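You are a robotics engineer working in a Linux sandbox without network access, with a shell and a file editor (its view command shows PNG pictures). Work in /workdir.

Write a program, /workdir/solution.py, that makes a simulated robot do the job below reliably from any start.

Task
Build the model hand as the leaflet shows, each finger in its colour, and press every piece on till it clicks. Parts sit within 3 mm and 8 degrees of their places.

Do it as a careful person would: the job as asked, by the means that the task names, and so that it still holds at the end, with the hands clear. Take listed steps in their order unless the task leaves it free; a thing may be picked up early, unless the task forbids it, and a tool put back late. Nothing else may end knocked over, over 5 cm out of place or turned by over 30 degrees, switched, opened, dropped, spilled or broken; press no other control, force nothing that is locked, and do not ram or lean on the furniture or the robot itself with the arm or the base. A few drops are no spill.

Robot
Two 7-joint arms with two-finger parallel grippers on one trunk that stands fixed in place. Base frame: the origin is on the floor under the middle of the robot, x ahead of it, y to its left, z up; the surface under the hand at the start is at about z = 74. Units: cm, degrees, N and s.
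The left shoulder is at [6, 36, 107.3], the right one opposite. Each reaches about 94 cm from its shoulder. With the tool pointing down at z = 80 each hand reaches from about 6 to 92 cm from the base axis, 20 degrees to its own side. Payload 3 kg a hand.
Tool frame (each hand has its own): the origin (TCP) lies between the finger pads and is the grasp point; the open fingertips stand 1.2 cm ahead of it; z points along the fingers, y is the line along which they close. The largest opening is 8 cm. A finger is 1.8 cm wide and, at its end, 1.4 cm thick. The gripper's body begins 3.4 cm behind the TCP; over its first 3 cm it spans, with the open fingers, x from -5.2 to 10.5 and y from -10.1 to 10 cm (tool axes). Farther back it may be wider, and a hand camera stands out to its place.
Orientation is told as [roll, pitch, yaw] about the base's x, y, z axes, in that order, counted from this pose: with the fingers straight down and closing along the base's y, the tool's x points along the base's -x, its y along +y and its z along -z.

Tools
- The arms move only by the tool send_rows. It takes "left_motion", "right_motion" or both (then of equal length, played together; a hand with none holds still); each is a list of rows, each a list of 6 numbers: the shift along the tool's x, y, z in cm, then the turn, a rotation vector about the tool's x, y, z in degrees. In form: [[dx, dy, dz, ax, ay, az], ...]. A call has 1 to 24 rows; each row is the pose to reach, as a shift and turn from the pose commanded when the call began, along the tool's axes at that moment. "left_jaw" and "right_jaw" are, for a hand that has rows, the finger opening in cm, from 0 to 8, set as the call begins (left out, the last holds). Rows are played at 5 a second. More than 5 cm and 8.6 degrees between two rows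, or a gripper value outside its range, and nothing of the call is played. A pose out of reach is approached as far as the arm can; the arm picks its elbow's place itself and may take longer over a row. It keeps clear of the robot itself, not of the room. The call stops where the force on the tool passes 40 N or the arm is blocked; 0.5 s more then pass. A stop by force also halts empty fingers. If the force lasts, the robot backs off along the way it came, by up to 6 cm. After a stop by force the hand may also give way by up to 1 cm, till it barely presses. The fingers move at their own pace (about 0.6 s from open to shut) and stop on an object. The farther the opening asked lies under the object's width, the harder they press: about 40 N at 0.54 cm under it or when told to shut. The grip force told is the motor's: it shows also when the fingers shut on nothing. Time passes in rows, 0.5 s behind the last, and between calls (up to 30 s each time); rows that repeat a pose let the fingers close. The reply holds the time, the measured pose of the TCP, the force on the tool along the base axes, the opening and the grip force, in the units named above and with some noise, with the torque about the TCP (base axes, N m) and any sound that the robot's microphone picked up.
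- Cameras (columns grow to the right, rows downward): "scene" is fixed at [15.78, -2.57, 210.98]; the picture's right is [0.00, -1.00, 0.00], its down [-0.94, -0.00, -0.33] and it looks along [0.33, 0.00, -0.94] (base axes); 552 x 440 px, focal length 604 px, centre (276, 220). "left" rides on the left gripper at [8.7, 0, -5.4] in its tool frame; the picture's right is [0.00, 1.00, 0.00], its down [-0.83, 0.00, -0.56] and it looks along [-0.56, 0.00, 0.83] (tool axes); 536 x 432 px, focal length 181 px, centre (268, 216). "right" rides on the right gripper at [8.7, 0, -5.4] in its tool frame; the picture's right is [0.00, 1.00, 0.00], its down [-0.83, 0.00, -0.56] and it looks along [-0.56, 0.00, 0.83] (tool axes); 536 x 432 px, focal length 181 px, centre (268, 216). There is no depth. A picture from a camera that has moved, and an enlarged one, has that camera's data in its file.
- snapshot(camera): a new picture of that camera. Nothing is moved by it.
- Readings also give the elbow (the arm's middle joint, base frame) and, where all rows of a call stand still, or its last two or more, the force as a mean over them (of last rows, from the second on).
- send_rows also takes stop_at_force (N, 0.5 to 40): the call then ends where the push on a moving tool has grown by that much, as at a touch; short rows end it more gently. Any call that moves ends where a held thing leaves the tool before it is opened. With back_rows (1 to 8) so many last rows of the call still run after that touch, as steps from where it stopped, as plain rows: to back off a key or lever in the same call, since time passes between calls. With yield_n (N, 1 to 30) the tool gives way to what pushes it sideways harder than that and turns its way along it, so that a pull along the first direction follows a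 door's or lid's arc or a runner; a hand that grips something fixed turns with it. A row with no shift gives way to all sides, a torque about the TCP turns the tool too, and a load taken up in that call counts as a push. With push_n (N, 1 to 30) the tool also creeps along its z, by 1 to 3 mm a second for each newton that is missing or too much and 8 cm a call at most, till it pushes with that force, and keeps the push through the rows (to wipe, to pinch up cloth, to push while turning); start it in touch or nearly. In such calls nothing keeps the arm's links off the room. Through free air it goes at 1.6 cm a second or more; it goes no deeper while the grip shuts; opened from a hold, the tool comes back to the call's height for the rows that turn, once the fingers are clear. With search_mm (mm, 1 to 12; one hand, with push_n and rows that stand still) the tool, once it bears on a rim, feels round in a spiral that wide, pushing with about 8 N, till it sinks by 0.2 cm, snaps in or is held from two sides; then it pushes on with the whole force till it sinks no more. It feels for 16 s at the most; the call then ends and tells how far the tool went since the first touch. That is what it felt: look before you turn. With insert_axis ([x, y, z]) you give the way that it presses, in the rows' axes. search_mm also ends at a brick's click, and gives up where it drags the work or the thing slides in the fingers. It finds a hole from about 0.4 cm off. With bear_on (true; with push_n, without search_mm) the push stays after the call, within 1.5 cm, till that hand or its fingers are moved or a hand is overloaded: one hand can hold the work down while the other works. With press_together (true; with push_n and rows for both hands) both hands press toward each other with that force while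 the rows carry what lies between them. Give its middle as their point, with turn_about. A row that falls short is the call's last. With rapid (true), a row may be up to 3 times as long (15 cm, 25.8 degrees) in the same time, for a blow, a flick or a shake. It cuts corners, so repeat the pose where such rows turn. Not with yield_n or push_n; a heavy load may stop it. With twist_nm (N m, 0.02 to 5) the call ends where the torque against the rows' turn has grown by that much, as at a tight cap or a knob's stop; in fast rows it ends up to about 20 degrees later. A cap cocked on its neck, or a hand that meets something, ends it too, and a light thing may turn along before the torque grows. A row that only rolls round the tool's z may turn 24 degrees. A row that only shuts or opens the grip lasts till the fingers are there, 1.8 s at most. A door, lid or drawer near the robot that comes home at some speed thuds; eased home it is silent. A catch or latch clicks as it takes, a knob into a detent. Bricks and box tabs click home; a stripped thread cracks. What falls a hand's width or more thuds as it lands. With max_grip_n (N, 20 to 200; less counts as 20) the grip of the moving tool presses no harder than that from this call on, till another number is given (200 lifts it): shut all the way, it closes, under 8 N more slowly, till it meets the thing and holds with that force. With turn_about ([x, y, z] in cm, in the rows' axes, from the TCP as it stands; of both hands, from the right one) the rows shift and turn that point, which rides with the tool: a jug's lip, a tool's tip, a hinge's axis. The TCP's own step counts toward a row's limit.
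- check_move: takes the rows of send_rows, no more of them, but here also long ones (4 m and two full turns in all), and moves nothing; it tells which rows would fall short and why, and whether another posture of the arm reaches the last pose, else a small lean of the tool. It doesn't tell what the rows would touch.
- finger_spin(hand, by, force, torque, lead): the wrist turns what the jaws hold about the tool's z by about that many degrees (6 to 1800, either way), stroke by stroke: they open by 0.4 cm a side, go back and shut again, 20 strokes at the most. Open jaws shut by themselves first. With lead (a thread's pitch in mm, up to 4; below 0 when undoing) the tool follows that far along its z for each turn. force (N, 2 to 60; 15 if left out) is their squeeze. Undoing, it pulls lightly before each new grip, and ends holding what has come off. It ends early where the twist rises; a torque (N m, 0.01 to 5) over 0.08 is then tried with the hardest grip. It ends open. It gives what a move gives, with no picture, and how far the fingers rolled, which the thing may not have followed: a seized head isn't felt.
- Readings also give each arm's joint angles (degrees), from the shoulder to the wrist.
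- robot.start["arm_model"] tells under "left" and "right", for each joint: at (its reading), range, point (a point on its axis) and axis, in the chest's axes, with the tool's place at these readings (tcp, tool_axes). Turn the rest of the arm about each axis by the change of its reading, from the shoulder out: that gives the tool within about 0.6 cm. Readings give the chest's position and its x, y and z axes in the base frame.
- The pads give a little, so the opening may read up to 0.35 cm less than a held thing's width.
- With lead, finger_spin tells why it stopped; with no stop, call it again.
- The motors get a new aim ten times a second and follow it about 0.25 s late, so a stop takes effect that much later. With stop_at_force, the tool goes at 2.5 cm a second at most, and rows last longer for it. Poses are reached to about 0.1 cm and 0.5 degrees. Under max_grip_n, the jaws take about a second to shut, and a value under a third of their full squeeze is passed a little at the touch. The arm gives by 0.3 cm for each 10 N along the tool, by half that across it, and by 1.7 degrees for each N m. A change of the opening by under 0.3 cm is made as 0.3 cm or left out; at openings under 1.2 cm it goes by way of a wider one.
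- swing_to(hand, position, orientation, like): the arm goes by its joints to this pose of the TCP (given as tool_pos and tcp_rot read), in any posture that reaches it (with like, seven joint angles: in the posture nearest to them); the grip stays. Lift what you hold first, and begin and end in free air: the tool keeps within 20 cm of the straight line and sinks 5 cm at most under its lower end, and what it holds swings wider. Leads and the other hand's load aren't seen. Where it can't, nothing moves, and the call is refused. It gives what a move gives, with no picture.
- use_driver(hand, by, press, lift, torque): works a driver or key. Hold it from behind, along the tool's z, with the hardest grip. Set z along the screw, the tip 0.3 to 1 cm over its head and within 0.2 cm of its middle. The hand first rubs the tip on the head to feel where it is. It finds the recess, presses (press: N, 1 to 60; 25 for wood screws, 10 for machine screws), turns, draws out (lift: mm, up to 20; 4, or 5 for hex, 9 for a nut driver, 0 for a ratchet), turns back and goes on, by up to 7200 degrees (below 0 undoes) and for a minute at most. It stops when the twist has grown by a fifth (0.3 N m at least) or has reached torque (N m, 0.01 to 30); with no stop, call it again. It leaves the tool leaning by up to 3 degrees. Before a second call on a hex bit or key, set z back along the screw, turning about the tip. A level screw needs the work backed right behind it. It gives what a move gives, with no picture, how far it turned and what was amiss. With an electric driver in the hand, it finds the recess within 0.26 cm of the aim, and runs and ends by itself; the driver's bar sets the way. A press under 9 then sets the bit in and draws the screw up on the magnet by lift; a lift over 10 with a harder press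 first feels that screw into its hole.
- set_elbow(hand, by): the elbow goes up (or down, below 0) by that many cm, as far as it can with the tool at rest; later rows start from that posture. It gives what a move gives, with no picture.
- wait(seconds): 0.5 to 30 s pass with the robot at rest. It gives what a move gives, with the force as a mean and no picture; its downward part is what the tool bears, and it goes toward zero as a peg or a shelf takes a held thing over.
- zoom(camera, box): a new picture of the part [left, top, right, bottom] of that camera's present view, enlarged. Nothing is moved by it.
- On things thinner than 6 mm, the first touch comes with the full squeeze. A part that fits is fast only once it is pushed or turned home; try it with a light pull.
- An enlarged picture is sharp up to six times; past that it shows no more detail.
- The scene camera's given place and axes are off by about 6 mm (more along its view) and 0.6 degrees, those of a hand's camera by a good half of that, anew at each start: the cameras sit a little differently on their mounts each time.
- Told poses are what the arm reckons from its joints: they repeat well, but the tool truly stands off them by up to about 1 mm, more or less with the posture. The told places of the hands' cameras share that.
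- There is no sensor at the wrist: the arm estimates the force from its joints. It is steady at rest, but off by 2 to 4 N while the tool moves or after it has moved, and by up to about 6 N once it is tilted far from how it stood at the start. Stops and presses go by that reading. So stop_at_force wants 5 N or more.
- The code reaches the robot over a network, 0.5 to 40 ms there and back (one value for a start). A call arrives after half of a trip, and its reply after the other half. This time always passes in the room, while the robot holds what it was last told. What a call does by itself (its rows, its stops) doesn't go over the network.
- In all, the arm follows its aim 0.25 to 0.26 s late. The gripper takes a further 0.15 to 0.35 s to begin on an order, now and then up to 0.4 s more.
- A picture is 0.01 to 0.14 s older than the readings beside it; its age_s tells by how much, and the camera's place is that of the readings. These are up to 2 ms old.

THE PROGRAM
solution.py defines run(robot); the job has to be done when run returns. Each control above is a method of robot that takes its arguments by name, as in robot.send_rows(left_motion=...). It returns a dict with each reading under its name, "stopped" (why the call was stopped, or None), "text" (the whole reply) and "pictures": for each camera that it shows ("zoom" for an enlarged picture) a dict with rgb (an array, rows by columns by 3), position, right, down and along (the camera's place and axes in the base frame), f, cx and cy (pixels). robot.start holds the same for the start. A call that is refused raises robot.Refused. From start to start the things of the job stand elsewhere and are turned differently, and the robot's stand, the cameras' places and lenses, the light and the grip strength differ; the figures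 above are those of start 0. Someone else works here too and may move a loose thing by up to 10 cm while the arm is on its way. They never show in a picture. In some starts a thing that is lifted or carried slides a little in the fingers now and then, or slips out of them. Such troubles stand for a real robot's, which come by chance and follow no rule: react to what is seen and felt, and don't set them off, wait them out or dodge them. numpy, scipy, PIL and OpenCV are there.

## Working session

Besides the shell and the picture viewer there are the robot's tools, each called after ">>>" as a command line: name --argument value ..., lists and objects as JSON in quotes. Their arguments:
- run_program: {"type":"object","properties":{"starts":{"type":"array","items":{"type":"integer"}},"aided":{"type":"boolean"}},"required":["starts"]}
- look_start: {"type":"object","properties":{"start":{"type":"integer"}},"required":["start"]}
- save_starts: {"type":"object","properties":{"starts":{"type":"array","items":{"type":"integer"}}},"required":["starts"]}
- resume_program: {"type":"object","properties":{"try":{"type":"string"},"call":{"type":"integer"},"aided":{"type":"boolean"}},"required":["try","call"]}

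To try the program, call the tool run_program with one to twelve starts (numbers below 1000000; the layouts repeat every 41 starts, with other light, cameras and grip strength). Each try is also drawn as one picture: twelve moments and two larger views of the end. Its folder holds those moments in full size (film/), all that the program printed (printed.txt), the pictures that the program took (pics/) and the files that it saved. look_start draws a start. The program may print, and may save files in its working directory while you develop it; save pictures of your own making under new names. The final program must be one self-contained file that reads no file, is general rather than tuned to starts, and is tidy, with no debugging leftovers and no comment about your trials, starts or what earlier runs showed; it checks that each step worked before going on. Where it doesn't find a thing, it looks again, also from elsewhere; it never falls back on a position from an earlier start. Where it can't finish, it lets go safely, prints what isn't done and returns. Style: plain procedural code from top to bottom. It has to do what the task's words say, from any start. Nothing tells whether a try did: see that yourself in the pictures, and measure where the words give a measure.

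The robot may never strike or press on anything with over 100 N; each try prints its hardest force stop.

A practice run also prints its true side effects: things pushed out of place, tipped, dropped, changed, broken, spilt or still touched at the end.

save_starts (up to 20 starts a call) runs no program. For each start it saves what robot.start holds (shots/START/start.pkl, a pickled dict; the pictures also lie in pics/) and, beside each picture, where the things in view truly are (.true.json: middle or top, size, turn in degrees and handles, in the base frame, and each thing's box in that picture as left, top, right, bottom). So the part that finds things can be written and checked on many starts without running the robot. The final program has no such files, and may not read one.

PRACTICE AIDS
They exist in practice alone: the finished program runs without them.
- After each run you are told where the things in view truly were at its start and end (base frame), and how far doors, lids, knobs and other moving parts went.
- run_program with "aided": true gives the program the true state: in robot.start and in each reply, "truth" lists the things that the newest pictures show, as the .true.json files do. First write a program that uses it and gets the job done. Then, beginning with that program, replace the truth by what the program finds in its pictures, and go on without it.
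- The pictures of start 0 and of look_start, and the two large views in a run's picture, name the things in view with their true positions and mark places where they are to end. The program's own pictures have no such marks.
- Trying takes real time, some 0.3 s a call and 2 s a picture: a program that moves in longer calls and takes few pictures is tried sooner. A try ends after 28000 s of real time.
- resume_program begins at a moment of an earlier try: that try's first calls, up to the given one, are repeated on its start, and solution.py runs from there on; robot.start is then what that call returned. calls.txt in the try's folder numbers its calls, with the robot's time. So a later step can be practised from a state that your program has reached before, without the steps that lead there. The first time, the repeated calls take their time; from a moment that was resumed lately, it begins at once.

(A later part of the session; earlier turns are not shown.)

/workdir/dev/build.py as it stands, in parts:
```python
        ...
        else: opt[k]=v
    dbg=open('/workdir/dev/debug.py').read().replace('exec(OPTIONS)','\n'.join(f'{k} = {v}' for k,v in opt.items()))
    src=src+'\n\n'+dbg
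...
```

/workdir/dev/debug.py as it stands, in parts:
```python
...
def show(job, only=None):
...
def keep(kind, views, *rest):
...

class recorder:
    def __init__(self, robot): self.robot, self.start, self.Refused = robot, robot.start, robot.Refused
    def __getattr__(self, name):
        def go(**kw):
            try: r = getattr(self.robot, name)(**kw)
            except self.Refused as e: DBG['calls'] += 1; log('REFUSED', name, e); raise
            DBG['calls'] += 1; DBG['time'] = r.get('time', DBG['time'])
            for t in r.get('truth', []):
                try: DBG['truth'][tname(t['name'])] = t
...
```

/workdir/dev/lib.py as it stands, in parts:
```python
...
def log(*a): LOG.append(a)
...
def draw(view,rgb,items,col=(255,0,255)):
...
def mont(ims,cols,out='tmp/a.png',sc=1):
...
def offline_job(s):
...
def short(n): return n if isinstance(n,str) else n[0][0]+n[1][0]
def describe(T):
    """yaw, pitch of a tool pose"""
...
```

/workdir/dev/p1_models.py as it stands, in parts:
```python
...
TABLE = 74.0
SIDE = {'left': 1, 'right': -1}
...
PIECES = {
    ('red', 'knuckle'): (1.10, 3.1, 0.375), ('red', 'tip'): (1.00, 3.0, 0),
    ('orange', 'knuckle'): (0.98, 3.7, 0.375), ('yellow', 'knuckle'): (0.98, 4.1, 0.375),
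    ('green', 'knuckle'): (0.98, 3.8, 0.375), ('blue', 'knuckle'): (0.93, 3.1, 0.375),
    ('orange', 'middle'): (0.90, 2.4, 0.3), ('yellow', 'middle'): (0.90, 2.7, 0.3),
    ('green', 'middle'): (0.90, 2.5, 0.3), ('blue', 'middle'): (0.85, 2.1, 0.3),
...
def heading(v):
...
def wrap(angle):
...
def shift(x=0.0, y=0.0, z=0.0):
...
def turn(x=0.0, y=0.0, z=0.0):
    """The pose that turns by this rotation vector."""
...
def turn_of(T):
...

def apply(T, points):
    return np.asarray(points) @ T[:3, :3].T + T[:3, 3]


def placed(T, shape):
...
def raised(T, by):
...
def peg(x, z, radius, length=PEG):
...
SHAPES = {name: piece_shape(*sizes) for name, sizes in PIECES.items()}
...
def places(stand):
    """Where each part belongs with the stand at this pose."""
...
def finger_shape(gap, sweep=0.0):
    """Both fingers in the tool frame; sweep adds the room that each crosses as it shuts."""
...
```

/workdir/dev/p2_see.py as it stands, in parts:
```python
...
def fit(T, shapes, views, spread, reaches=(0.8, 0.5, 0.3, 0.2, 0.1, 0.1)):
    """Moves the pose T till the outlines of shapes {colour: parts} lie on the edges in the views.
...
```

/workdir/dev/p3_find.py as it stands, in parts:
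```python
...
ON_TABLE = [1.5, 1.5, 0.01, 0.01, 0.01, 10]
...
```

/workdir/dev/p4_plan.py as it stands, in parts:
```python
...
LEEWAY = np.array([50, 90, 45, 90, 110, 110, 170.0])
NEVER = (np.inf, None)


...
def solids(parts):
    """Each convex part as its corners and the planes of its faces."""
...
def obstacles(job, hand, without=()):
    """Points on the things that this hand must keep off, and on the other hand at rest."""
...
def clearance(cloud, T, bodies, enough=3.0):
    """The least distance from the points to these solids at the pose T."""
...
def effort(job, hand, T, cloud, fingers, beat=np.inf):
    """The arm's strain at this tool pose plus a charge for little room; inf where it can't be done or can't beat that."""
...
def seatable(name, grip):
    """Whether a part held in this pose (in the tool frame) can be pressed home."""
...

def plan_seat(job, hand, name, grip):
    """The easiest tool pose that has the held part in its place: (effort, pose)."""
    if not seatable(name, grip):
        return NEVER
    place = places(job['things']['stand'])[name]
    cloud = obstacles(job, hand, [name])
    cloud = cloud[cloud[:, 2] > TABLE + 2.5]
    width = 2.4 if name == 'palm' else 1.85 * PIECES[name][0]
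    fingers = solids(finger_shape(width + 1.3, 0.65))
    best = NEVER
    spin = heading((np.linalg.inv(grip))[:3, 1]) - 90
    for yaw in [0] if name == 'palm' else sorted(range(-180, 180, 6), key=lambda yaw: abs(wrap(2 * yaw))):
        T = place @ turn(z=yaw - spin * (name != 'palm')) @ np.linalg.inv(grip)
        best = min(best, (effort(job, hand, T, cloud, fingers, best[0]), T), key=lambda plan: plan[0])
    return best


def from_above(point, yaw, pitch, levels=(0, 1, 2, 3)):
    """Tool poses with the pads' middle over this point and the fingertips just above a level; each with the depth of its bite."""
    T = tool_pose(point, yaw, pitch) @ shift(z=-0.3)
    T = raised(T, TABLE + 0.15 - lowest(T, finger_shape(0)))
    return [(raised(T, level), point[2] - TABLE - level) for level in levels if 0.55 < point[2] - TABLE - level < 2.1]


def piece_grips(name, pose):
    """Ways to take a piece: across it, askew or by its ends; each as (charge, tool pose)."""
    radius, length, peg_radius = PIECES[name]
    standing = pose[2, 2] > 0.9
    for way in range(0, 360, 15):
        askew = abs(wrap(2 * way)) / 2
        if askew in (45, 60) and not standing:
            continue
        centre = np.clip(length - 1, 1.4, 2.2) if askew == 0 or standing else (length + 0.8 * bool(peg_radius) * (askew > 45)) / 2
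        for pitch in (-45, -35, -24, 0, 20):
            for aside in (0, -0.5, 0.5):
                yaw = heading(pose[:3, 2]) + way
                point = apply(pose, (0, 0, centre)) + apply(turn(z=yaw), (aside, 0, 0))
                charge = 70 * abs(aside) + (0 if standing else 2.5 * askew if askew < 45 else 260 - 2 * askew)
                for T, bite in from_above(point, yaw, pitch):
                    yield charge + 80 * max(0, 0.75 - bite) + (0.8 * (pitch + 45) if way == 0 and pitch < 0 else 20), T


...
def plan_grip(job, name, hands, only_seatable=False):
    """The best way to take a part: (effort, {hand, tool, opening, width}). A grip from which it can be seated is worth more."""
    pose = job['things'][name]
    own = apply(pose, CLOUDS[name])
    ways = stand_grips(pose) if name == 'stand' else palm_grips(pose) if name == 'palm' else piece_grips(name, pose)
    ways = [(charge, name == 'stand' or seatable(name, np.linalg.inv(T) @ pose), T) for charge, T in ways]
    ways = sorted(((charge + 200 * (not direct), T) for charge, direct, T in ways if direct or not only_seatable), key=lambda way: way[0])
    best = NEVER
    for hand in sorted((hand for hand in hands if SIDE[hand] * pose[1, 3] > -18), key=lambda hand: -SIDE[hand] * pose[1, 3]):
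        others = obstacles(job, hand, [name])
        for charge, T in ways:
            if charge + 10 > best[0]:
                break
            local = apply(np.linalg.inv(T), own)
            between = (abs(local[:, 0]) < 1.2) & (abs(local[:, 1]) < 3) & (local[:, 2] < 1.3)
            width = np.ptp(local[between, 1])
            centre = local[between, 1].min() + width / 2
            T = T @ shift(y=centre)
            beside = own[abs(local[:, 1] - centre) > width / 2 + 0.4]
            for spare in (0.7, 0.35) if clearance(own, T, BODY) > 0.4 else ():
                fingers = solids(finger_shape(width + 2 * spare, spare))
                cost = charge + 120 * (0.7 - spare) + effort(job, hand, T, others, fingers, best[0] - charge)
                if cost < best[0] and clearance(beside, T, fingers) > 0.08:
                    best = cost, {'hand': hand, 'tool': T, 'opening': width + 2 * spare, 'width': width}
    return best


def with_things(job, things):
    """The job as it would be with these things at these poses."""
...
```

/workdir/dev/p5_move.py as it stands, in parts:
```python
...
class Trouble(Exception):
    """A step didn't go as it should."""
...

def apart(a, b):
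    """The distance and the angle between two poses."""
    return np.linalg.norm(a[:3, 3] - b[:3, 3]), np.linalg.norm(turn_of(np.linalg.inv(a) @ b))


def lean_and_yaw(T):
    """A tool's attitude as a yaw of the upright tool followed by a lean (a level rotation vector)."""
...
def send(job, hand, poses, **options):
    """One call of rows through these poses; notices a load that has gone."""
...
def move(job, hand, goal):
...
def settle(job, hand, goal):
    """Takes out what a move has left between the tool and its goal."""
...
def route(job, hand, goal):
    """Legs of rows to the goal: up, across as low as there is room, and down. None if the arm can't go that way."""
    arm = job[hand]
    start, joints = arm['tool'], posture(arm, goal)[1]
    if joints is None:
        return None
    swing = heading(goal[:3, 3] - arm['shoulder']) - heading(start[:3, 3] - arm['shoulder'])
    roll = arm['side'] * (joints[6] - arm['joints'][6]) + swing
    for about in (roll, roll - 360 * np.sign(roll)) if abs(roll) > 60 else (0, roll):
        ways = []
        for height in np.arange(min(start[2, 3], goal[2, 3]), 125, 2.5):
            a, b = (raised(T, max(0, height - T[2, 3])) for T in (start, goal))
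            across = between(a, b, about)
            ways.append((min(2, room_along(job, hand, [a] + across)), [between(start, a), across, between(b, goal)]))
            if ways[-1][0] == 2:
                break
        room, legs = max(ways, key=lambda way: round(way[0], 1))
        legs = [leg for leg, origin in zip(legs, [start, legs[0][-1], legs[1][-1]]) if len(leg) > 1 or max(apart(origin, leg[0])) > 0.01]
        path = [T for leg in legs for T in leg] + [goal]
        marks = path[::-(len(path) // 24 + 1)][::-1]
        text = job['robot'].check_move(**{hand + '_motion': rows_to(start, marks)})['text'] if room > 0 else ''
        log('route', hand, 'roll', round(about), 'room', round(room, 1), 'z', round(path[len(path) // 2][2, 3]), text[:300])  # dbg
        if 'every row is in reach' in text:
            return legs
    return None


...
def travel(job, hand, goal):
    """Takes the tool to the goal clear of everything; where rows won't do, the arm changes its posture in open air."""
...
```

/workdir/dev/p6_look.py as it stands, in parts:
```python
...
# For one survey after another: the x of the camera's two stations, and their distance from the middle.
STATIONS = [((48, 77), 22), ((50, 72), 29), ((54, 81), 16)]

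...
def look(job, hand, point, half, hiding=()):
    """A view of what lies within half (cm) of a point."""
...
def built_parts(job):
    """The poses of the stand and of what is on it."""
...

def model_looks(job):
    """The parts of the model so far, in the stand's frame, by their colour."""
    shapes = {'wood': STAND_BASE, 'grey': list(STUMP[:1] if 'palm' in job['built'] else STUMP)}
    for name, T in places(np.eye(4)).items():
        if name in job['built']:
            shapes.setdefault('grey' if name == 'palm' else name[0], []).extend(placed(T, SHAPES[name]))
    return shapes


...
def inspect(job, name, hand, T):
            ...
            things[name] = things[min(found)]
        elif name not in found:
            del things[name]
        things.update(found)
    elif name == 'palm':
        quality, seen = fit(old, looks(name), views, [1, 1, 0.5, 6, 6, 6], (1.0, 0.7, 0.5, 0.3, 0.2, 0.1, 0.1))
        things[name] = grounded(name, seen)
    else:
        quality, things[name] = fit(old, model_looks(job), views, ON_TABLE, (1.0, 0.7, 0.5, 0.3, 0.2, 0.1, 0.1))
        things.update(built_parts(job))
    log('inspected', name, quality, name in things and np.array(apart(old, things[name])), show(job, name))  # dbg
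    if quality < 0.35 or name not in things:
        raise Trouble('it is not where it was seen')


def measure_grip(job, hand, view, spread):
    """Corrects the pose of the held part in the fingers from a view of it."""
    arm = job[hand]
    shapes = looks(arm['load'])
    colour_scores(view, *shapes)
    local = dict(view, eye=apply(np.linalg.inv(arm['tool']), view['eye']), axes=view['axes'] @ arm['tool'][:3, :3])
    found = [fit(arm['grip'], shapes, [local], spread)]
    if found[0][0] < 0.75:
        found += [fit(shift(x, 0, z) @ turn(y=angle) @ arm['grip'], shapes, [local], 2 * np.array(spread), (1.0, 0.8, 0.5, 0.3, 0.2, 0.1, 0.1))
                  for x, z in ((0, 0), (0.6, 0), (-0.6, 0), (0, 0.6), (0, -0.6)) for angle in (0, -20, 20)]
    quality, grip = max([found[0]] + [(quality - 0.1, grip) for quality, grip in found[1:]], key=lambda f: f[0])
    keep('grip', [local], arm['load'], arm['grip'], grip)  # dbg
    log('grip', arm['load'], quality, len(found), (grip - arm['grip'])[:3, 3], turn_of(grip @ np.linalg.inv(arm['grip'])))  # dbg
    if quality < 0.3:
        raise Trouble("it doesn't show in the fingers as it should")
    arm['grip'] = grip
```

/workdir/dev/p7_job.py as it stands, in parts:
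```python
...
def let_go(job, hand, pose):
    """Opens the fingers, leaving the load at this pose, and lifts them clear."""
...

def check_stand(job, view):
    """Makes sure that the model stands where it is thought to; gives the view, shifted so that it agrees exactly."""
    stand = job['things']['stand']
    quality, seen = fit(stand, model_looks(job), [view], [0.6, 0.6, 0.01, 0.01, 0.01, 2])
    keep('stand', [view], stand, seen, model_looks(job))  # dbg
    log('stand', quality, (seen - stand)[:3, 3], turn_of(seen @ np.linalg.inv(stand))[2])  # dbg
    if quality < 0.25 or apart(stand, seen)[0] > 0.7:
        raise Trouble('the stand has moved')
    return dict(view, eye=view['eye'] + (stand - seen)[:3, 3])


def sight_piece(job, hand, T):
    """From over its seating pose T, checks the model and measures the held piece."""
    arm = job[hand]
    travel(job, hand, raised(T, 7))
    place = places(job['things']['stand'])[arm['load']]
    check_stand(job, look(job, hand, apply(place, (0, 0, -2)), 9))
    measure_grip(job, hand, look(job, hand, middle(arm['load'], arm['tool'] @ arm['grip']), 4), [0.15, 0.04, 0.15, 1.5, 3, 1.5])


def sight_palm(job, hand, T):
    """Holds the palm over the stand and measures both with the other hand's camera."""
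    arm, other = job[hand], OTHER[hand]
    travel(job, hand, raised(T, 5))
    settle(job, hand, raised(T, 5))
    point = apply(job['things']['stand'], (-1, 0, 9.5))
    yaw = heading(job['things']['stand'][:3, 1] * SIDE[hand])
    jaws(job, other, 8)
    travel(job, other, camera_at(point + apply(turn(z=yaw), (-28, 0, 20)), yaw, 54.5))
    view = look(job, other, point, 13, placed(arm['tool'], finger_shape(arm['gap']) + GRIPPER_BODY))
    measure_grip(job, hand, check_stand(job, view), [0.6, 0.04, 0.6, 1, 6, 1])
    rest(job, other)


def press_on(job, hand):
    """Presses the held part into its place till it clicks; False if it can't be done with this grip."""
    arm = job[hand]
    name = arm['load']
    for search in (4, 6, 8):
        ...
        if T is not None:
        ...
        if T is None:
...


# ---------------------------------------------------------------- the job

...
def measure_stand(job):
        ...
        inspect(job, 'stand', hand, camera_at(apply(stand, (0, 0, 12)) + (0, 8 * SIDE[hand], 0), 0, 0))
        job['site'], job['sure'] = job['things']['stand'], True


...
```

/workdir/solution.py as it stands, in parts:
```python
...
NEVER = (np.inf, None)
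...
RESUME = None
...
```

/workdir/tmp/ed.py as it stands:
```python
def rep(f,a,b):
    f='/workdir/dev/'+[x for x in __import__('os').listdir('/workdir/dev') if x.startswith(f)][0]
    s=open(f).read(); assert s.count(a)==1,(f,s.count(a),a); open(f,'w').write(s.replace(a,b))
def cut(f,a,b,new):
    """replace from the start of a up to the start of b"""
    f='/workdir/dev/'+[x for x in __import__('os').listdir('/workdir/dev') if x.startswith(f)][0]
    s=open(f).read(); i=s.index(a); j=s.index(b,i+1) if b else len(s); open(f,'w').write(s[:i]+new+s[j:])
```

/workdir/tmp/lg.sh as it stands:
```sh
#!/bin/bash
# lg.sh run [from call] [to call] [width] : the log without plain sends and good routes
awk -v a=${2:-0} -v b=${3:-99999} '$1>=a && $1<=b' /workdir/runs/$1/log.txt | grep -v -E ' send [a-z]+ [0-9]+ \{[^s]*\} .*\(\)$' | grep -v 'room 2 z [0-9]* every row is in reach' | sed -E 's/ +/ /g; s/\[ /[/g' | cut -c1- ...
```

```bash
cd /workdir; cat > tmp/t.py <<'E'
exec(open('/workdir/dev/lib.py').read())
job=offline_job(8)
for sx,sy in ((48,0),(48,-6)):
  site=shift(sx,sy,TABLE); P=places(site); job['things']={k:P[k] for k in ['stand','palm']}
  for n in PIECES:
    o=[]; t=time.time()
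    for way,pitch in ((0,-45),(0,-35),(0,-24),(180,20),(180,24)):
        pose=shift(50,20,TABLE+PIECES[n][0])@turn(y=90)
        T=from_above(apply(pose,(0,0,np.clip(PIECES[n][1]-1,1.4,2.2))),way,pitch)[0][0]; G=np.linalg.inv(T)@pose
        c,S=plan_seat(job,'left',n,G)
        o.append('%d: %.0f %s'%(pitch,c,S is not None and describe(S)))
    print(sx,sy,short(n),' | '.join(o),'%.1f'%(time.time()-t)); job['things'][n]=P[n]
E
python tmp/t.py | sed 's/np.float64//g; s/  */ /g'
```

```text
48 0 rk -45: 187 (-24, 45) | -35: 145 (-18, 55) | -24: 70 (0, 66) | 20: 22 (-174, -70) | 24: 22 (-180, -66) 0.3
48 0 rt -45: 221 (-30, 45) | -35: 176 (-24, 55) | -24: 122 (-12, 66) | 20: 24 (-174, -70) | 24: 24 (-150, -66) 0.3
48 0 ok -45: 6 (156, 45) | -35: 9 (150, 55) | -24: 18 (144, 66) | 20: 31 (-138, -70) | 24: 18 (-36, -66) 0.2
48 0 yk -45: 24 (-180, 45) | -35: 24 (-180, 55) | -24: 24 (-180, 66) | 20: 24 (0, -70) | 24: 24 (0, -66) 0.3
48 0 gk -45: 21 (-180, 45) | -35: 22 (-180, 55) | -24: 24 (-180, 66) | 20: 22 (0, -70) | 24: 24 (0, -66) 0.3
48 0 bk -45: 20 (-180, 45) | -35: 16 (-180, 55) | -24: 17 (-180, 66) | 20: 26 (6, -70) | 24: 17 (0, -66) 0.3
48 0 om -45: 56 (-180, 45) | -35: 60 (-180, 55) | -24: 209 (-24, 66) | 20: 50 (-138, -70) | 24: 42 (-162, -66) 0.3
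48 0 ym -45: 32 (-168, 45) | -35: 32 (150, 55) | -24: 32 (-162, 66) | 20: 32 (18, -70) | 24: 32 (18, -66) 0.3
48 0 gm -45: 31 (-162, 45) | -35: 32 (-162, 55) | -24: 31 (-162, 66) | 20: 31 (18, -70) | 24: 31 (18, -66) 0.3
48 0 bm -45: 41 (162, 45) | -35: 40 (174, 55) | -24: 41 (-180, 66) | 20: 41 (18, -70) | 24: 41 (0, -66) 0.3
48 0 ot -45: 83 (-42, 45) | -35: 107 (-180, 55) | -24: 209 (-24, 66) | 20: 46 (-138, -70) | 24: 42 (-138, -66) 0.4
48 0 yt -45: 31 (174, 45) | -35: 31 (150, 55) | -24: 31 (-162, 66) | 20: 31 (18, -70) | 24: 31 (18, -66) 0.3
48 0 gt -45: 31 (174, 45) | -35: 31 (-162, 55) | -24: 30 (-162, 66) | 20: 31 (18, -70) | 24: 30 (18, -66) 0.3
48 0 bt -45: 37 (-162, 45) | -35: 38 (174, 55) | -24: 38 (-162, 66) | 20: 38 (12, -70) | 24: 38 (18, -66) 0.3
48 -6 rk -45: 183 (-18, 45) | -35: 175 (-24, 55) | -24: 101 (-12, 66) | 20: 23 (-180, -70) | 24: 24 (-180, -66) 0.3
48 -6 rt -45: 190 (-18, 45) | -35: 182 (-30, 55) | -24: 133 (-18, 66) | 20: 26 (-180, -70) | 24: 25 (-156, -66) 0.3
48 -6 ok -45: 7 (174, 45) | -35: 11 (150, 55) | -24: 21 (-144, 66) | 20: 25 (-144, -70) | 24: 21 (36, -66) 0.2
48 -6 yk -45: 24 (-180, 45) | -35: 25 (-180, 55) | -24: 25 (-180, 66) | 20: 26 (0, -70) | 24: 25 (0, -66) 0.2
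48 -6 gk -45: 21 (-180, 45) | -35: 24 (-180, 55) | -24: 31 (-174, 66) | 20: 29 (6, -70) | 24: 31 (6, -66) 0.3
48 -6 bk -45: 20 (-180, 45) | -35: 17 (-180, 55) | -24: 28 (-168, 66) | 20: 37 (12, -70) | 24: 28 (12, -66) 0.3
48 -6 om -45: 57 (-180, 45) | -35: 62 (-180, 55) | -24: 200 (-30, 66) | 20: 46 (-168, -70) | 24: 45 (-162, -66) 0.3
48 -6 ym -45: 34 (168, 45) | -35: 34 (-162, 55) | -24: 32 (-162, 66) | 20: 32 (18, -70) | 24: 32 (18, -66) 0.3
48 -6 gm -45: 33 (-162, 45) | -35: 32 (-162, 55) | -24: 33 (-168, 66) | 20: 33 (18, -70) | 24: 33 (12, -66) 0.3
48 -6 bm -45: 41 (168, 45) | -35: 42 (-174, 55) | -24: 43 (-156, 66) | 20: 42 (24, -70) | 24: 43 (24, -66) 0.3
48 -6 ot -45: 75 (-42, 45) | -35: 109 (-180, 55) | -24: 206 (-30, 66) | 20: 44 (-180, -70) | 24: 43 (-144, -66) 0.3
48 -6 yt -45: 32 (138, 45) | -35: 32 (174, 55) | -24: 32 (-168, 66) | 20: 33 (24, -70) | 24: 32 (12, -66) 0.2
48 -6 gt -45: 32 (174, 45) | -35: 32 (-174, 55) | -24: 32 (-162, 66) | 20: 32 (18, -70) | 24: 32 (18, -66) 0.3
48 -6 bt -45: 39 (-162, 45) | -35: 40 (-168, 55) | -24: 39 (-162, 66) | 20: 41 (18, -70) | 24: 39 (18, -66) 0.3
```

```bash
cd /workdir; cat >> dev/lib.py <<'E'
def kept(path):
    small,rest_,truth=pickle.load(open(path if path.startswith('/') else '/workdir/runs/'+path,'rb')); views=[]
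    for v in small:
        rgb=cv2.imdecode(v['rgb'],1); colour=np.log(cv2.GaussianBlur(rgb.astype(np.float32),(0,0),0.8)+6)
        views.append(dict(v,rgb=rgb,open=cv2.imdecode(v['open'],0).astype(np.float32),light=colour.mean(2),chroma=colour[...,[0,2]]-colour[...,[1]]-v['table'],scores={}))
    return views,rest_,truth
def over(v,*items):
    """items: (parts, bgr)"""
    im=v['rgb']
    for parts,col in items: im=draw(v,im,[parts],col)[:,:,::-1]
    return np.ascontiguousarray(im[:,:,::-1])
E
cat > tmp/t.py <<'E'
exec(open('/workdir/dev/lib.py').read())
(v,),(n,g0,g1),tr=kept('016_start8/k116_grip.pkl')
a=over(v,(placed(g0,SHAPES[n]),(0,255,0)),(placed(g1,SHAPES[n]),(255,0,255)))
print(tr[n]); print(v['tool']); print(apply(v['tool']@g0,(0,0,1.95)),apply(v['tool']@g1,(0,0,1.95)))
(v,),(s0,s1,sh),tr=kept('016_start8/k115_stand.pkl')
al=[p for ps in sh.values() for p in ps]
b=over(v,(placed(s0,al),(0,255,0)),(placed(s1,al),(255,0,255)))
print(tr['stand'],s1[:3,3])
mont([a,b],2)
E
python tmp/t.py
```

```text
{'name': 'red knuckle joint', 'centre': [41.5, -6.0, 92.6], 'size': [2.2, 2.1, 3.9], 'yaw': 74.0, 'tilt': 0, 'foot_top_z': [90.6, 94.5]}
[[-0.39  0.31  0.87 40.74]
 [ 0.13  0.95 -0.28 -5.84]
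 [-0.91  0.   -0.41 93.03]
 [ 0.    0.    0.    1.  ]]
[41.24 -5.99 92.73] [41.5  -6.07 92.7 ]
{'name': 'wrist stand', 'centre': [47.8, -6.5, 77.8], 'size': [14.0, 10.0, 7.6], 'yaw': 0.0, 'tilt': 0, 'foot_top_z': [74.0, 81.6]} [47.99 -6.52 74.  ]
```

View /workdir/tmp/a.png

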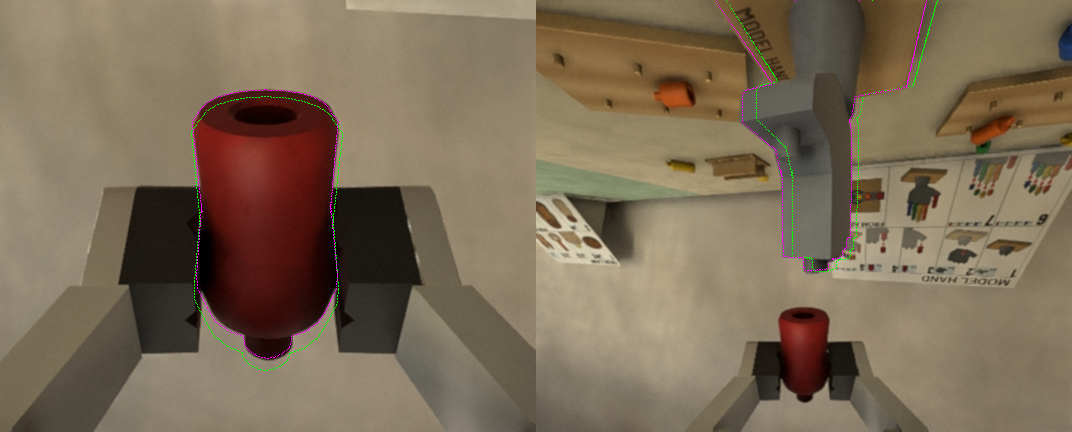

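```bash
cd /workdir; cat > tmp/e.py <<'E'
exec(open('/workdir/tmp/ed.py').read())
cut('p4','def plan_seat(','def from_above','''def plan_seat(job, hand, name, grip, like=None):
    """The easiest tool pose, if possible like a given one, that has the held part in its place: (effort, pose)."""
    if not seatable(name, grip):
        return NEVER
    model = places(job['site'])
    earlier = dict(itertools.takewhile(lambda part: part[0] != name, model.items()))
    cloud = obstacles(with_things(job, earlier), hand, [name, 'model'])
    cloud = cloud[cloud[:, 2] > TABLE + 2.5]
    width = 2.4 if name == 'palm' else 1.85 * PIECES[name][0]
    fingers = solids(finger_shape(width + 1.3, 0.65))
    best = NEVER
    spin = heading((np.linalg.inv(grip))[:3, 1]) - 90
    for yaw in [spin] if name == 'palm' else sorted(range(-180, 180, 6), key=lambda yaw: abs(wrap(2 * yaw))):
        T = model[name] @ turn(z=yaw - spin) @ np.linalg.inv(grip)
        charge = 0 if like is None else 4 * apart(T, like)[1]
        best = min(best, (charge + effort(job, hand, T, cloud, fingers, best[0] - charge), T), key=lambda plan: plan[0])
    return best


''')
rep('p4',"yield charge + 80 * max(0, 0.75 - bite) + (0.8 * (pitch + 45) if way == 0 and pitch < 0 else 20), T","yield charge + 80 * max(0, 0.75 - bite) + 0.4 * (pitch + 45), T")
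rep('p4','''    ways = [(charge, name == 'stand' or seatable(name, np.linalg.inv(T) @ pose), T) for charge, T in ways]
    ways = sorted(((charge + 200 * (not direct), T) for charge, direct, T in ways if direct or not only_seatable), key=lambda way: way[0])
''','''    ways = [(charge, name == 'stand' or seatable(name, np.linalg.inv(T) @ pose), T) for charge, T in ways]
    ways = sorted(((charge + REGRIP * (not direct), direct, T) for charge, direct, T in ways if direct or not only_seatable), key=lambda way: way[0])
''')
rep('p4','''        for charge, T in ways:
            if charge + 10''','''        for charge, direct, T in ways:
            if charge + 10''')
rep('p4','''                if cost < best[0] and clearance(beside, T, fingers) > 0.08:
                    best = cost, {'hand': hand, 'tool': T, 'opening': width + 2 * spare, 'width': width}
''','''                if cost < best[0] and clearance(beside, T, fingers) > 0.08:
                    if direct and name != 'stand':
                        cost += np.clip(plan_seat(job, hand, name, np.linalg.inv(T) @ pose)[0] - 40, 0, REGRIP + 20)
                    if cost < best[0]:
                        best = cost, {'hand': hand, 'tool': T, 'opening': width + 2 * spare, 'width': width}
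''')
rep('p4','NEVER = (np.inf, None)','NEVER = (np.inf, None)\nREGRIP = 200')
# move apart() to the pose helpers
rep('p5','''def apart(a, b):
    """The distance and the angle between two poses."""
    return np.linalg.norm(a[:3, 3] - b[:3, 3]), np.linalg.norm(turn_of(np.linalg.inv(a) @ b))


''','')
rep('p1','def apply(T, points):','''def apart(a, b):
    """The distance and the angle between two poses."""
    return np.linalg.norm(a[:3, 3] - b[:3, 3]), np.linalg.norm(turn_of(np.linalg.inv(a) @ b))


def apply(T, points):''')
rep('p5','''    for about in (roll, roll - 360 * np.sign(roll)) if abs(roll) > 60 else (0, roll):
''','''    short = wrap(lean_and_yaw(goal)[1] - lean_and_yaw(start)[1])
    for about in sorted((short, short - np.copysign(360, short)), key=lambda way: abs(way - roll) * (abs(way) > 45)):
''')
rep('p6','STATIONS = [((48, 77), 22), ((50, 72), 29), ((54, 81), 16)]','STATIONS = [((52, 77), 22), ((51, 72), 29), ((56, 81), 16)]')
rep('p6','if found[0][0] < 0.75:','if found[0][0] < 0.6:')
rep('p6','''def model_looks(job):''','''def note_stand(job, stand):
    """Notes where the stand is, with all that is on it."""
    job['site'] = job['things']['stand'] = stand
    job['things'].update(built_parts(job))


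def model_looks(job):''')
cut('p7','def check_stand(','def sight_piece','''def check_stand(job, view):
    """Makes sure that the model stands about where it is thought to; gives the pose at which the view shows it."""
    stand = job['things']['stand']
    quality, seen = fit(stand, model_looks(job), [view], [0.6, 0.6, 0.01, 0.01, 0.01, 2])
    keep('stand', [view], stand, seen, model_looks(job))  # dbg
    log('stand', quality, (seen - stand)[:3, 3], turn_of(seen @ np.linalg.inv(stand))[2], show(with_things(job, {'stand': seen}), 'stand'))  # dbg
    if quality < 0.25 or apart(stand, seen)[0] > 1.0:
        raise Trouble('the stand has moved')
    return seen


''')
rep('p7',"    check_stand(job, look(job, hand, apply(place, (0, 0, -2)), 9))\n","    note_stand(job, check_stand(job, look(job, hand, apply(place, (0, 0, -2)), 9)))\n")
rep('p7',"    measure_grip(job, hand, check_stand(job, view), [0.6, 0.04, 0.6, 1, 6, 1])\n","""    error = (job['site'] - check_stand(job, view))[:3, 3]
    measure_grip(job, hand, dict(view, eye=view['eye'] + error), [0.6, 0.04, 0.6, 1, 6, 1])
""")
cut('p7','def press_on(','# ---------------------------------------------------------------- the job','''def push_home(job, hand, T, search):
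    """Lowers the held part over its peg and pushes, feeling round for the hole if it bears on the peg. True if it clicks."""
    arm = job[hand]
    down = (-T[2, :3]).tolist()
    heights = np.linspace(arm['tool'][2, 3] - T[2, 3], -0.1, 7)[1:]
    heard = send(job, hand, [raised(T, height) for height in heights], stop_at_force=7)['text']
    log('lowered', (arm['tool'] - T)[:3, 3])  # dbg
    if 'snap' not in heard and arm['tool'][2, 3] > T[2, 3] + 0.5:
        heard = send(job, hand, [arm['tool']], push_n=25, search_mm=search, insert_axis=down)['text']
    elif 'snap' not in heard:
        heard = send(job, hand, [arm['tool']] * 8, push_n=25, insert_axis=down)['text']
    log('pressed', arm['load'], describe(T), (arm['tool'] - T)[:3, 3], np.array(arm['joints']).round())  # dbg
    return 'snap' in heard


def press_on(job, hand):
    """Presses the held part into its place till it clicks; False if it can't be done with this grip."""
    arm = job[hand]
    name, T = arm['load'], None
    for search in (4, 6, 8):
        T = plan_seat(job, hand, name, arm['grip'], T)[1]
        if T is not None:
            (sight_piece if name in PIECES else sight_palm)(job, hand, T)
            T = plan_seat(job, hand, name, arm['grip'], T)[1]
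        if T is None:
            return False
        above = raised(T, 1.2 if name in PIECES else 1.8)
        if apart(arm['tool'], above)[1] > 10:
            travel(job, hand, raised(T, 6))
        move(job, hand, raised(above, 2))
        move(job, hand, above)
        settle(job, hand, above)
        if push_home(job, hand, T, search):
            job['built'].append(name)
            let_go(job, hand, places(job['site'])[name])
            return True
        move(job, hand, raised(arm['tool'], 4))
    raise Trouble("it doesn't click home")


''')
rep('p7',"job['site'], job['sure'] = job['things']['stand'], True","job['sure'] = True")
rep('p6','''        quality, things[name] = fit(old, model_looks(job), views, ON_TABLE, (1.0, 0.7, 0.5, 0.3, 0.2, 0.1, 0.1))
        things.update(built_parts(job))
''','''        quality, things[name] = fit(old, model_looks(job), views, ON_TABLE, (1.0, 0.7, 0.5, 0.3, 0.2, 0.1, 0.1))
''')
rep('p7','''        job['sure'] = True''','''        note_stand(job, job['things']['stand'])
        job['sure'] = True''')
E
python tmp/e.py; python dev/build.py PATIENCE=1 LAST=8 resume=runs/016_start8/c02.pkl
```

```text
resume at call 92
1612 lines
```

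>>> resume_program --try "016_start8" --call 92 --aided true

```text
start 8: the program crashed; ended at 115 s after 0 calls; force stops 0; side effects: none; picture: runs/017_start8/film.png
truly, at the start (base frame, cm): wrist stand middle [62.7, -4.0, 77.8], turned 2.0 degrees; printed palm middle [73.1, -26.7, 79.3], turned -90.0 degrees; red knuckle joint middle [54.6, 20.6, 75.0], turned 81.0 degrees; red finger tip middle [55.3, 27.4, 74.9], turned 108.0 degrees; orange knuckle joint middle [66.8, 9.1, 75.8], turned -111.0 degrees; orange finger joint middle [50.0, -20.2, 75.8], turned -13.0 degrees; orange finger tip middle [37.3, 12.1, 74.8], turned 147.0 degrees; yellow knuckle joint middle [69.1, -38.5, 74.9], turned -61.0 degrees; yellow finger joint middle [77.1, 22.3, 74.9], turned -23.0 degrees; yellow finger tip middle [83.5, -28.6, 74.8], turned -14.0 degrees; green knuckle joint middle [66.7, -14.2, 74.9], turned 75.0 degrees; green finger joint middle [77.0, 11.9, 74.9], turned 109.0 degrees; green finger tip middle [71.0, 30.4, 74.8], turned 4.0 degrees; blue knuckle joint middle [85.3, -19.3, 74.9], turned 172.0 degrees; blue finger joint middle [54.8, 8.6, 74.8], turned -58.0 degrees; blue finger tip middle [66.3, 20.6, 75.6], turned 132.0 degrees
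truly, at the end (base frame, cm): wrist stand middle [47.8, -6.5, 77.8], turned 0.0 degrees; printed palm middle [46.1, -6.5, 85.0], turned 0.0 degrees; red knuckle joint middle [54.6, 20.6, 75.0], turned 81.0 degrees; red finger tip middle [55.3, 27.4, 74.9], turned 108.0 degrees; orange knuckle joint middle [66.8, 9.1, 75.8], turned -111.0 degrees; orange finger joint middle [50.0, -20.2, 75.8], turned -13.0 degrees; orange finger tip middle [37.3, 12.1, 74.8], turned 147.0 degrees; yellow knuckle joint middle [69.1, -38.5, 74.9], turned -61.0 degrees; yellow finger joint middle [77.1, 22.3, 74.9], turned -23.0 degrees; yellow finger tip middle [83.5, -28.6, 74.8], turned -14.0 degrees; green knuckle joint middle [66.7, -14.2, 74.9], turned 75.0 degrees; green finger joint middle [77.0, 11.9, 74.9], turned 109.0 degrees; green finger tip middle [71.0, 30.4, 74.8], turned 4.0 degrees; blue knuckle joint middle [85.3, -19.3, 74.9], turned 172.0 degrees; blue finger joint middle [54.8, 8.6, 74.8], turned -58.0 degrees; blue finger tip middle [66.3, 20.6, 75.6], turned 132.0 degrees
Traceback (most recent call last):
  File "solution.py", line 1526, in run
    first = robot.start['pictures'][hand]
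            ~~~~~~~~~~~~~~~~~~~~~~~^^^^^^
KeyError: 'left'
```

```bash
cd /workdir; python - <<'E'
s=open('dev/debug.py').read()
s=s.replace("""    def __init__(self, robot): self.robot, self.start, self.Refused = robot, robot.start, robot.Refused
""","""    def __init__(self, robot):
        self.robot, self.start, self.Refused = robot, robot.start, robot.Refused
        if RESUME:
            import base64, zlib
            old = pickle.loads(zlib.decompress(base64.b64decode(RESUME)))[0]
            self.start = dict(robot.start, pictures={h: old[h]['first'] for h in SIDE})
""")
open('dev/debug.py','w').write(s)
E
python dev/build.py PATIENCE=1 LAST=8 resume=runs/016_start8/c02.pkl
```

```text
resume at call 92
1617 lines
```

>>> resume_program --try "016_start8" --call 92 --aided true

```text
start 8: the program crashed; ended at 253 s after 79 calls; force stops 0; side effects: model red1 is still touched; picture: runs/018_start8/film.png
truly, at the start (base frame, cm): wrist stand middle [62.7, -4.0, 77.8], turned 2.0 degrees; printed palm middle [73.1, -26.7, 79.3], turned -90.0 degrees; red knuckle joint middle [54.6, 20.6, 75.0], turned 81.0 degrees; red finger tip middle [55.3, 27.4, 74.9], turned 108.0 degrees; orange knuckle joint middle [66.8, 9.1, 75.8], turned -111.0 degrees; orange finger joint middle [50.0, -20.2, 75.8], turned -13.0 degrees; orange finger tip middle [37.3, 12.1, 74.8], turned 147.0 degrees; yellow knuckle joint middle [69.1, -38.5, 74.9], turned -61.0 degrees; yellow finger joint middle [77.1, 22.3, 74.9], turned -23.0 degrees; yellow finger tip middle [83.5, -28.6, 74.8], turned -14.0 degrees; green knuckle joint middle [66.7, -14.2, 74.9], turned 75.0 degrees; green finger joint middle [77.0, 11.9, 74.9], turned 109.0 degrees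; green finger tip middle [71.0, 30.4, 74.8], turned 4.0 degrees; blue knuckle joint middle [85.3, -19.3, 74.9], turned 172.0 degrees; blue finger joint middle [54.8, 8.6, 74.8], turned -58.0 degrees; blue finger tip middle [66.3, 20.6, 75.6], turned 132.0 degrees
truly, at the end (base frame, cm): wrist stand middle [47.8, -6.5, 77.8], turned 0.0 degrees; printed palm middle [46.1, -6.5, 85.0], turned 0.0 degrees; red knuckle joint middle [40.8, -6.4, 85.9], turned 37.0 degrees; red finger tip middle [40.4, -6.3, 93.0], turned 91.0 degrees; orange knuckle joint middle [66.8, 9.1, 75.8], turned -111.0 degrees; orange finger joint middle [50.0, -20.2, 75.8], turned -13.0 degrees; orange finger tip middle [37.3, 12.1, 74.8], turned 147.0 degrees; yellow knuckle joint middle [69.1, -38.5, 74.9], turned -61.0 degrees; yellow finger joint middle [77.1, 22.3, 74.9], turned -23.0 degrees; yellow finger tip middle [83.5, -28.6, 74.8], turned -14.0 degrees; green knuckle joint middle [66.7, -14.2, 74.9], turned 75.0 degrees; green finger joint middle [77.0, 11.9, 74.9], turned 109.0 degrees; green finger tip middle [71.0, 30.4, 74.8], turned 4.0 degrees; blue knuckle joint middle [85.3, -19.3, 74.9], turned 172.0 degrees; blue finger joint middle [54.8, 8.6, 74.8], turned -58.0 degrees; blue finger tip middle [66.3, 20.6, 75.6], turned 132.0 degrees
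red tip: it doesn't click home
stopped at trouble
```

```bash
cd /workdir; bash tmp/lg.sh 018_start8 0 999 330
```

```text
92 t0 r1 plan (red knuckle) 70.42 (left (-9 -24) 3.60)
101 t126 r12 share (0.95)
101 t126 r12 share ()
101 t126 r12 inspected (red knuckle) 1.00 [0.18 3.73] ((rk [54.51 20.63 75.1 ] 81 90 err [-0.09 0.03 0.1 ] 81.00 89))
101 t126 r13 plan (red knuckle) 70.39 (left (-9 -24) 3.60)
106 t132 r18 send left 1 {stop_at_force:12} [54.86 20.59 75.64] off [0.08 0.18] 3.59 ()
107 t133 r19 picked (red knuckle) 0.08 2.00 2.20
113 t141 r35 stand 0.43 [0.02 -0.54 0. ] 0.11 ((stand [47.94 -6.54 77.8 ] 0 0 err [0.14 -0.04 0. ] 0.00 0))
114 t141 r37 grip (red knuckle) 0.77 1 [-0.09 0. 0.39] [0.09 -3.02 -0.12]
118 t146 r45 send left 6 {stop_at_force:7} [40.38 -6.37 86.99] off [0.87 0.33] 2.00 (stopped in row 5 (left hand): the force on the tool changed by as much as was asked; the commanded pose now lies on the row's line, as far along as the tool got)
118 t146 r45 lowered [-0.03 -0.03 0.77]
119 t150 r50 send left 1 {push_n:25 search_mm:4 insert_axis:(0.89 -0.00 0.45)} [40.27 -6.32 86.32] off [0.68 1.62] 2.00 (the left tool went since the first touch: [-0.09, 0.03, -0.62] heard: snap stopped in row 1 (left hand): it sank and bears again, or is held from two sides; the commanded pose is now the measured one)
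119 t150 r50 pressed (red knuckle) (-18 63) [-0.14 0.02 0.1 ] [132. 72. -64. 147. 12. -29. 75.]
121 t153 r53 STEP 13
121 t153 r54 plan (red tip) 29.03 (left (-162 20) 3.40)
131 t166 r66 share (0.90)
131 t166 r66 share ()
131 t166 r66 inspected (red tip) 1.00 [0.17 4.28] ((rt [55.14 27.45 75. ] 109 90 err [-0.16 0.05 0.1 ] 108.00 92))
131 t166 r67 plan (red tip) 29.12 (left (-161 20) 3.39)
137 t172 r74 send left 1 {stop_at_force:12} [55.68 27.65 75.58] off [0.04 0.27] 3.43 ()
138 t174 r75 picked (red tip) 0.04 1.86 1.99
142 t180 r87 stand 0.55 [-0.34 0.01 0. ] -0.33 ((stand [47.61 -6.53 77.8 ] 0 0 err [-0.19 -0.03 0. ] 0.00 0))
143 t180 r88 grip (red tip) 0.69 1 [0.14 0. 0.43] [-0.12 8.95 -0.3 ]
148 t186 r98 send left 6 {stop_at_force:7} [40.11 -6.58 89.79] off [0.77 0.26] 1.86 (stopped in row 5 (left hand): the force on the tool changed by as much as was asked; the commanded pose now lies on the row's line, as far along as the tool got)
148 t186 r98 lowered [-0.01 -0.05 0.67]
149 t203 r129 send left 1 {push_n:25 search_mm:4 insert_axis:(-0.88 0.01 0.48)} [40.15 -6.57 89.76] off [0.05 1.08] 1.86 (the left tool went since the first touch: [0.02, 0.02, -0.01])
149 t203 r129 pressed (red tip) (180 -61) [0.03 -0.04 0.64] [61. 15. 2. 135. -100. 51. -34.]
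153 t205 r134 stand 0.29 [0.18 -0.03 0. ] -0.58 ((stand [47.79 -6.56 77.8 ] -1 0 err [-0.01 -0.06 0. ] 0.00 0))
154 t205 r135 grip (red tip) 0.60 16 [-0.01 0.02 0. ] [0.04 0.14 -0. ]
158 t210 r143 send left 6 {stop_at_force:7} [40.3 -6.5 89.76] off [0.72 0.19] 1.86 (stopped in row 5 (left hand): the force on the tool changed by as much as was asked; the commanded pose now lies on the row's line, as far along as the tool got)
158 t210 r143 lowered [-0.01 -0.04 0.62]
159 t227 r174 send left 1 {push_n:25 search_mm:6 insert_axis:(-0.87 0.01 0.49)} [40.43 -5.93 89.84] off [0.59 0.48] 1.86 (the left tool went since the first touch: [0.13, 0.58, 0.08])
159 t227 r174 pressed (red tip) (179 -61) [0.12 0.53 0.7 ] [58. 15. 3. 136. -101. 52. -33.]
163 t229 r179 stand 0.27 [0.12 0.02 0. ] -0.08 ((stand [47.91 -6.55 77.8 ] -1 0 err [0.11 -0.05 0. ] 0.00 0))
164 t229 r180 grip (red tip) 0.60 16 [0. 0.01 0.01] [0.03 0.11 0.01]
169 t234 r188 send left 6 {stop_at_force:7} [40.47 -6.38 89.79] off [0.75 0.46] 1.86 (stopped in row 6 (left hand): the force on the tool changed by as much as was asked; the commanded pose now lies on the row's line, as far along as the tool got)
169 t234 r188 lowered [0.04 0.04 0.65]
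170 t251 r221 send left 1 {push_n:25 search_mm:8 insert_axis:(-0.87 0.00 0.49)} [39.88 -6.45 89.84] off [0.6 0.56] 1.86 (the left tool went since the first touch: [-0.6, 0.05, 0.06])
170 t251 r221 pressed (red tip) (179 -61) [-0.55 -0.03 0.7 ] [57. 15. 5. 136. -100. 52. -33.]
171 t253 r223 TROUBLE (red tip) it doesn't click home
171 t253 r223 press_on:1440 < add_part:1490 < do_step:1513
```

```bash
cd /workdir; ls runs/018_start8/*.pkl; cat > tmp/t.py <<'E'
exec(open('/workdir/dev/lib.py').read())
ims=[]
for k in ('143','154'):
    (v,),(n,g0,g1),tr=kept(f'018_start8/k{k}_grip.pkl')
    ims.append(over(v,(placed(g0,SHAPES[n]),(0,255,0)),(placed(g1,SHAPES[n]),(255,0,255))))
    print(tr[n]); print(apply(v['tool']@g0,(0,0,1.5)),apply(v['tool']@g1,(0,0,1.5)),(v['tool']@g0)[:3,2],(v['tool']@g1)[:3,2])
for k in ('142','153'):
    (v,),(s0,s1,sh),tr=kept(f'018_start8/k{k}_stand.pkl')
    al=[p for ps in sh.values() for p in ps]
    ims.append(over(v,(placed(s1,sh['red']),(0,255,0)),(placed(s1,al),(255,0,255))))
    print(tr['stand'],s1[:3,3],tr['red','knuckle'],tr['palm'])
mont(ims,2)
E
python tmp/t.py
```

```text
runs/018_start8/c03.pkl
runs/018_start8/k101_inspect.pkl
runs/018_start8/k113_stand.pkl
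runs/018_start8/k114_grip.pkl
runs/018_start8/k131_inspect.pkl
runs/018_start8/k142_stand.pkl
runs/018_start8/k143_grip.pkl
runs/018_start8/k153_stand.pkl
runs/018_start8/k154_grip.pkl
runs/018_start8/k163_stand.pkl
runs/018_start8/k164_grip.pkl
{'name': 'red finger tip', 'centre': [41.2, -6.5, 95.5], 'size': [2.0, 1.9, 3.0], 'yaw': 91.0, 'tilt': 2, 'foot_top_z': [94.0, 97.1]}
[41.01 -6.53 95.34] [41.23 -6.52 95.31] [ 0. -0.  1.] [-0.15  0.    0.99]
{'name': 'red finger tip', 'centre': [40.8, -6.6, 95.7], 'size': [2.0, 1.9, 3.0], 'yaw': 91.0, 'tilt': 11, 'foot_top_z': [94.0, 97.3]}
[40.82 -6.56 95.4 ] [40.81 -6.57 95.39] [0. 0. 1.] [-0. -0.  1.]
{'name': 'wrist stand', 'centre': [47.8, -6.5, 77.8], 'size': [14.0, 10.0, 7.6], 'yaw': 0.0, 'tilt': 0, 'foot_top_z': [74.0, 81.6]} [47.61 -6.53 74.  ] {'name': 'red knuckle joint', 'centre': [41.0, -6.5, 85.8], 'size': [2.2, 2.1, 3.9], 'yaw': 74.0, 'tilt': 0, 'foot_top_z': [83.8, 87.7]} {'name': 'printed palm', 'centre': [46.1, -6.5, 85.0], 'size': [12.6, 2.4, 9.5], 'yaw': 0.0, 'tilt': 0, 'foot_top_z': [80.2, 89.7]}
{'name': 'wrist stand', 'centre': [47.8, -6.5, 77.8], 'size': [14.0, 10.0, 7.6], 'yaw': 0.0, 'tilt': 0, 'foot_top_z': [74.0, 81.6]} [47.79 -6.56 74.  ] {'name': 'red knuckle joint', 'centre': [41.0, -6.5, 85.8], 'size': [2.2, 2.1, 3.9], 'yaw': 63.0, 'tilt': 0, 'foot_top_z': [83.8, 87.7]} {'name': 'printed palm', 'centre': [46.1, -6.5, 85.0], 'size': [12.6, 2.4, 9.5], 'yaw': 0.0, 'tilt': 0, 'foot_top_z': [80.2, 89.7]}
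```

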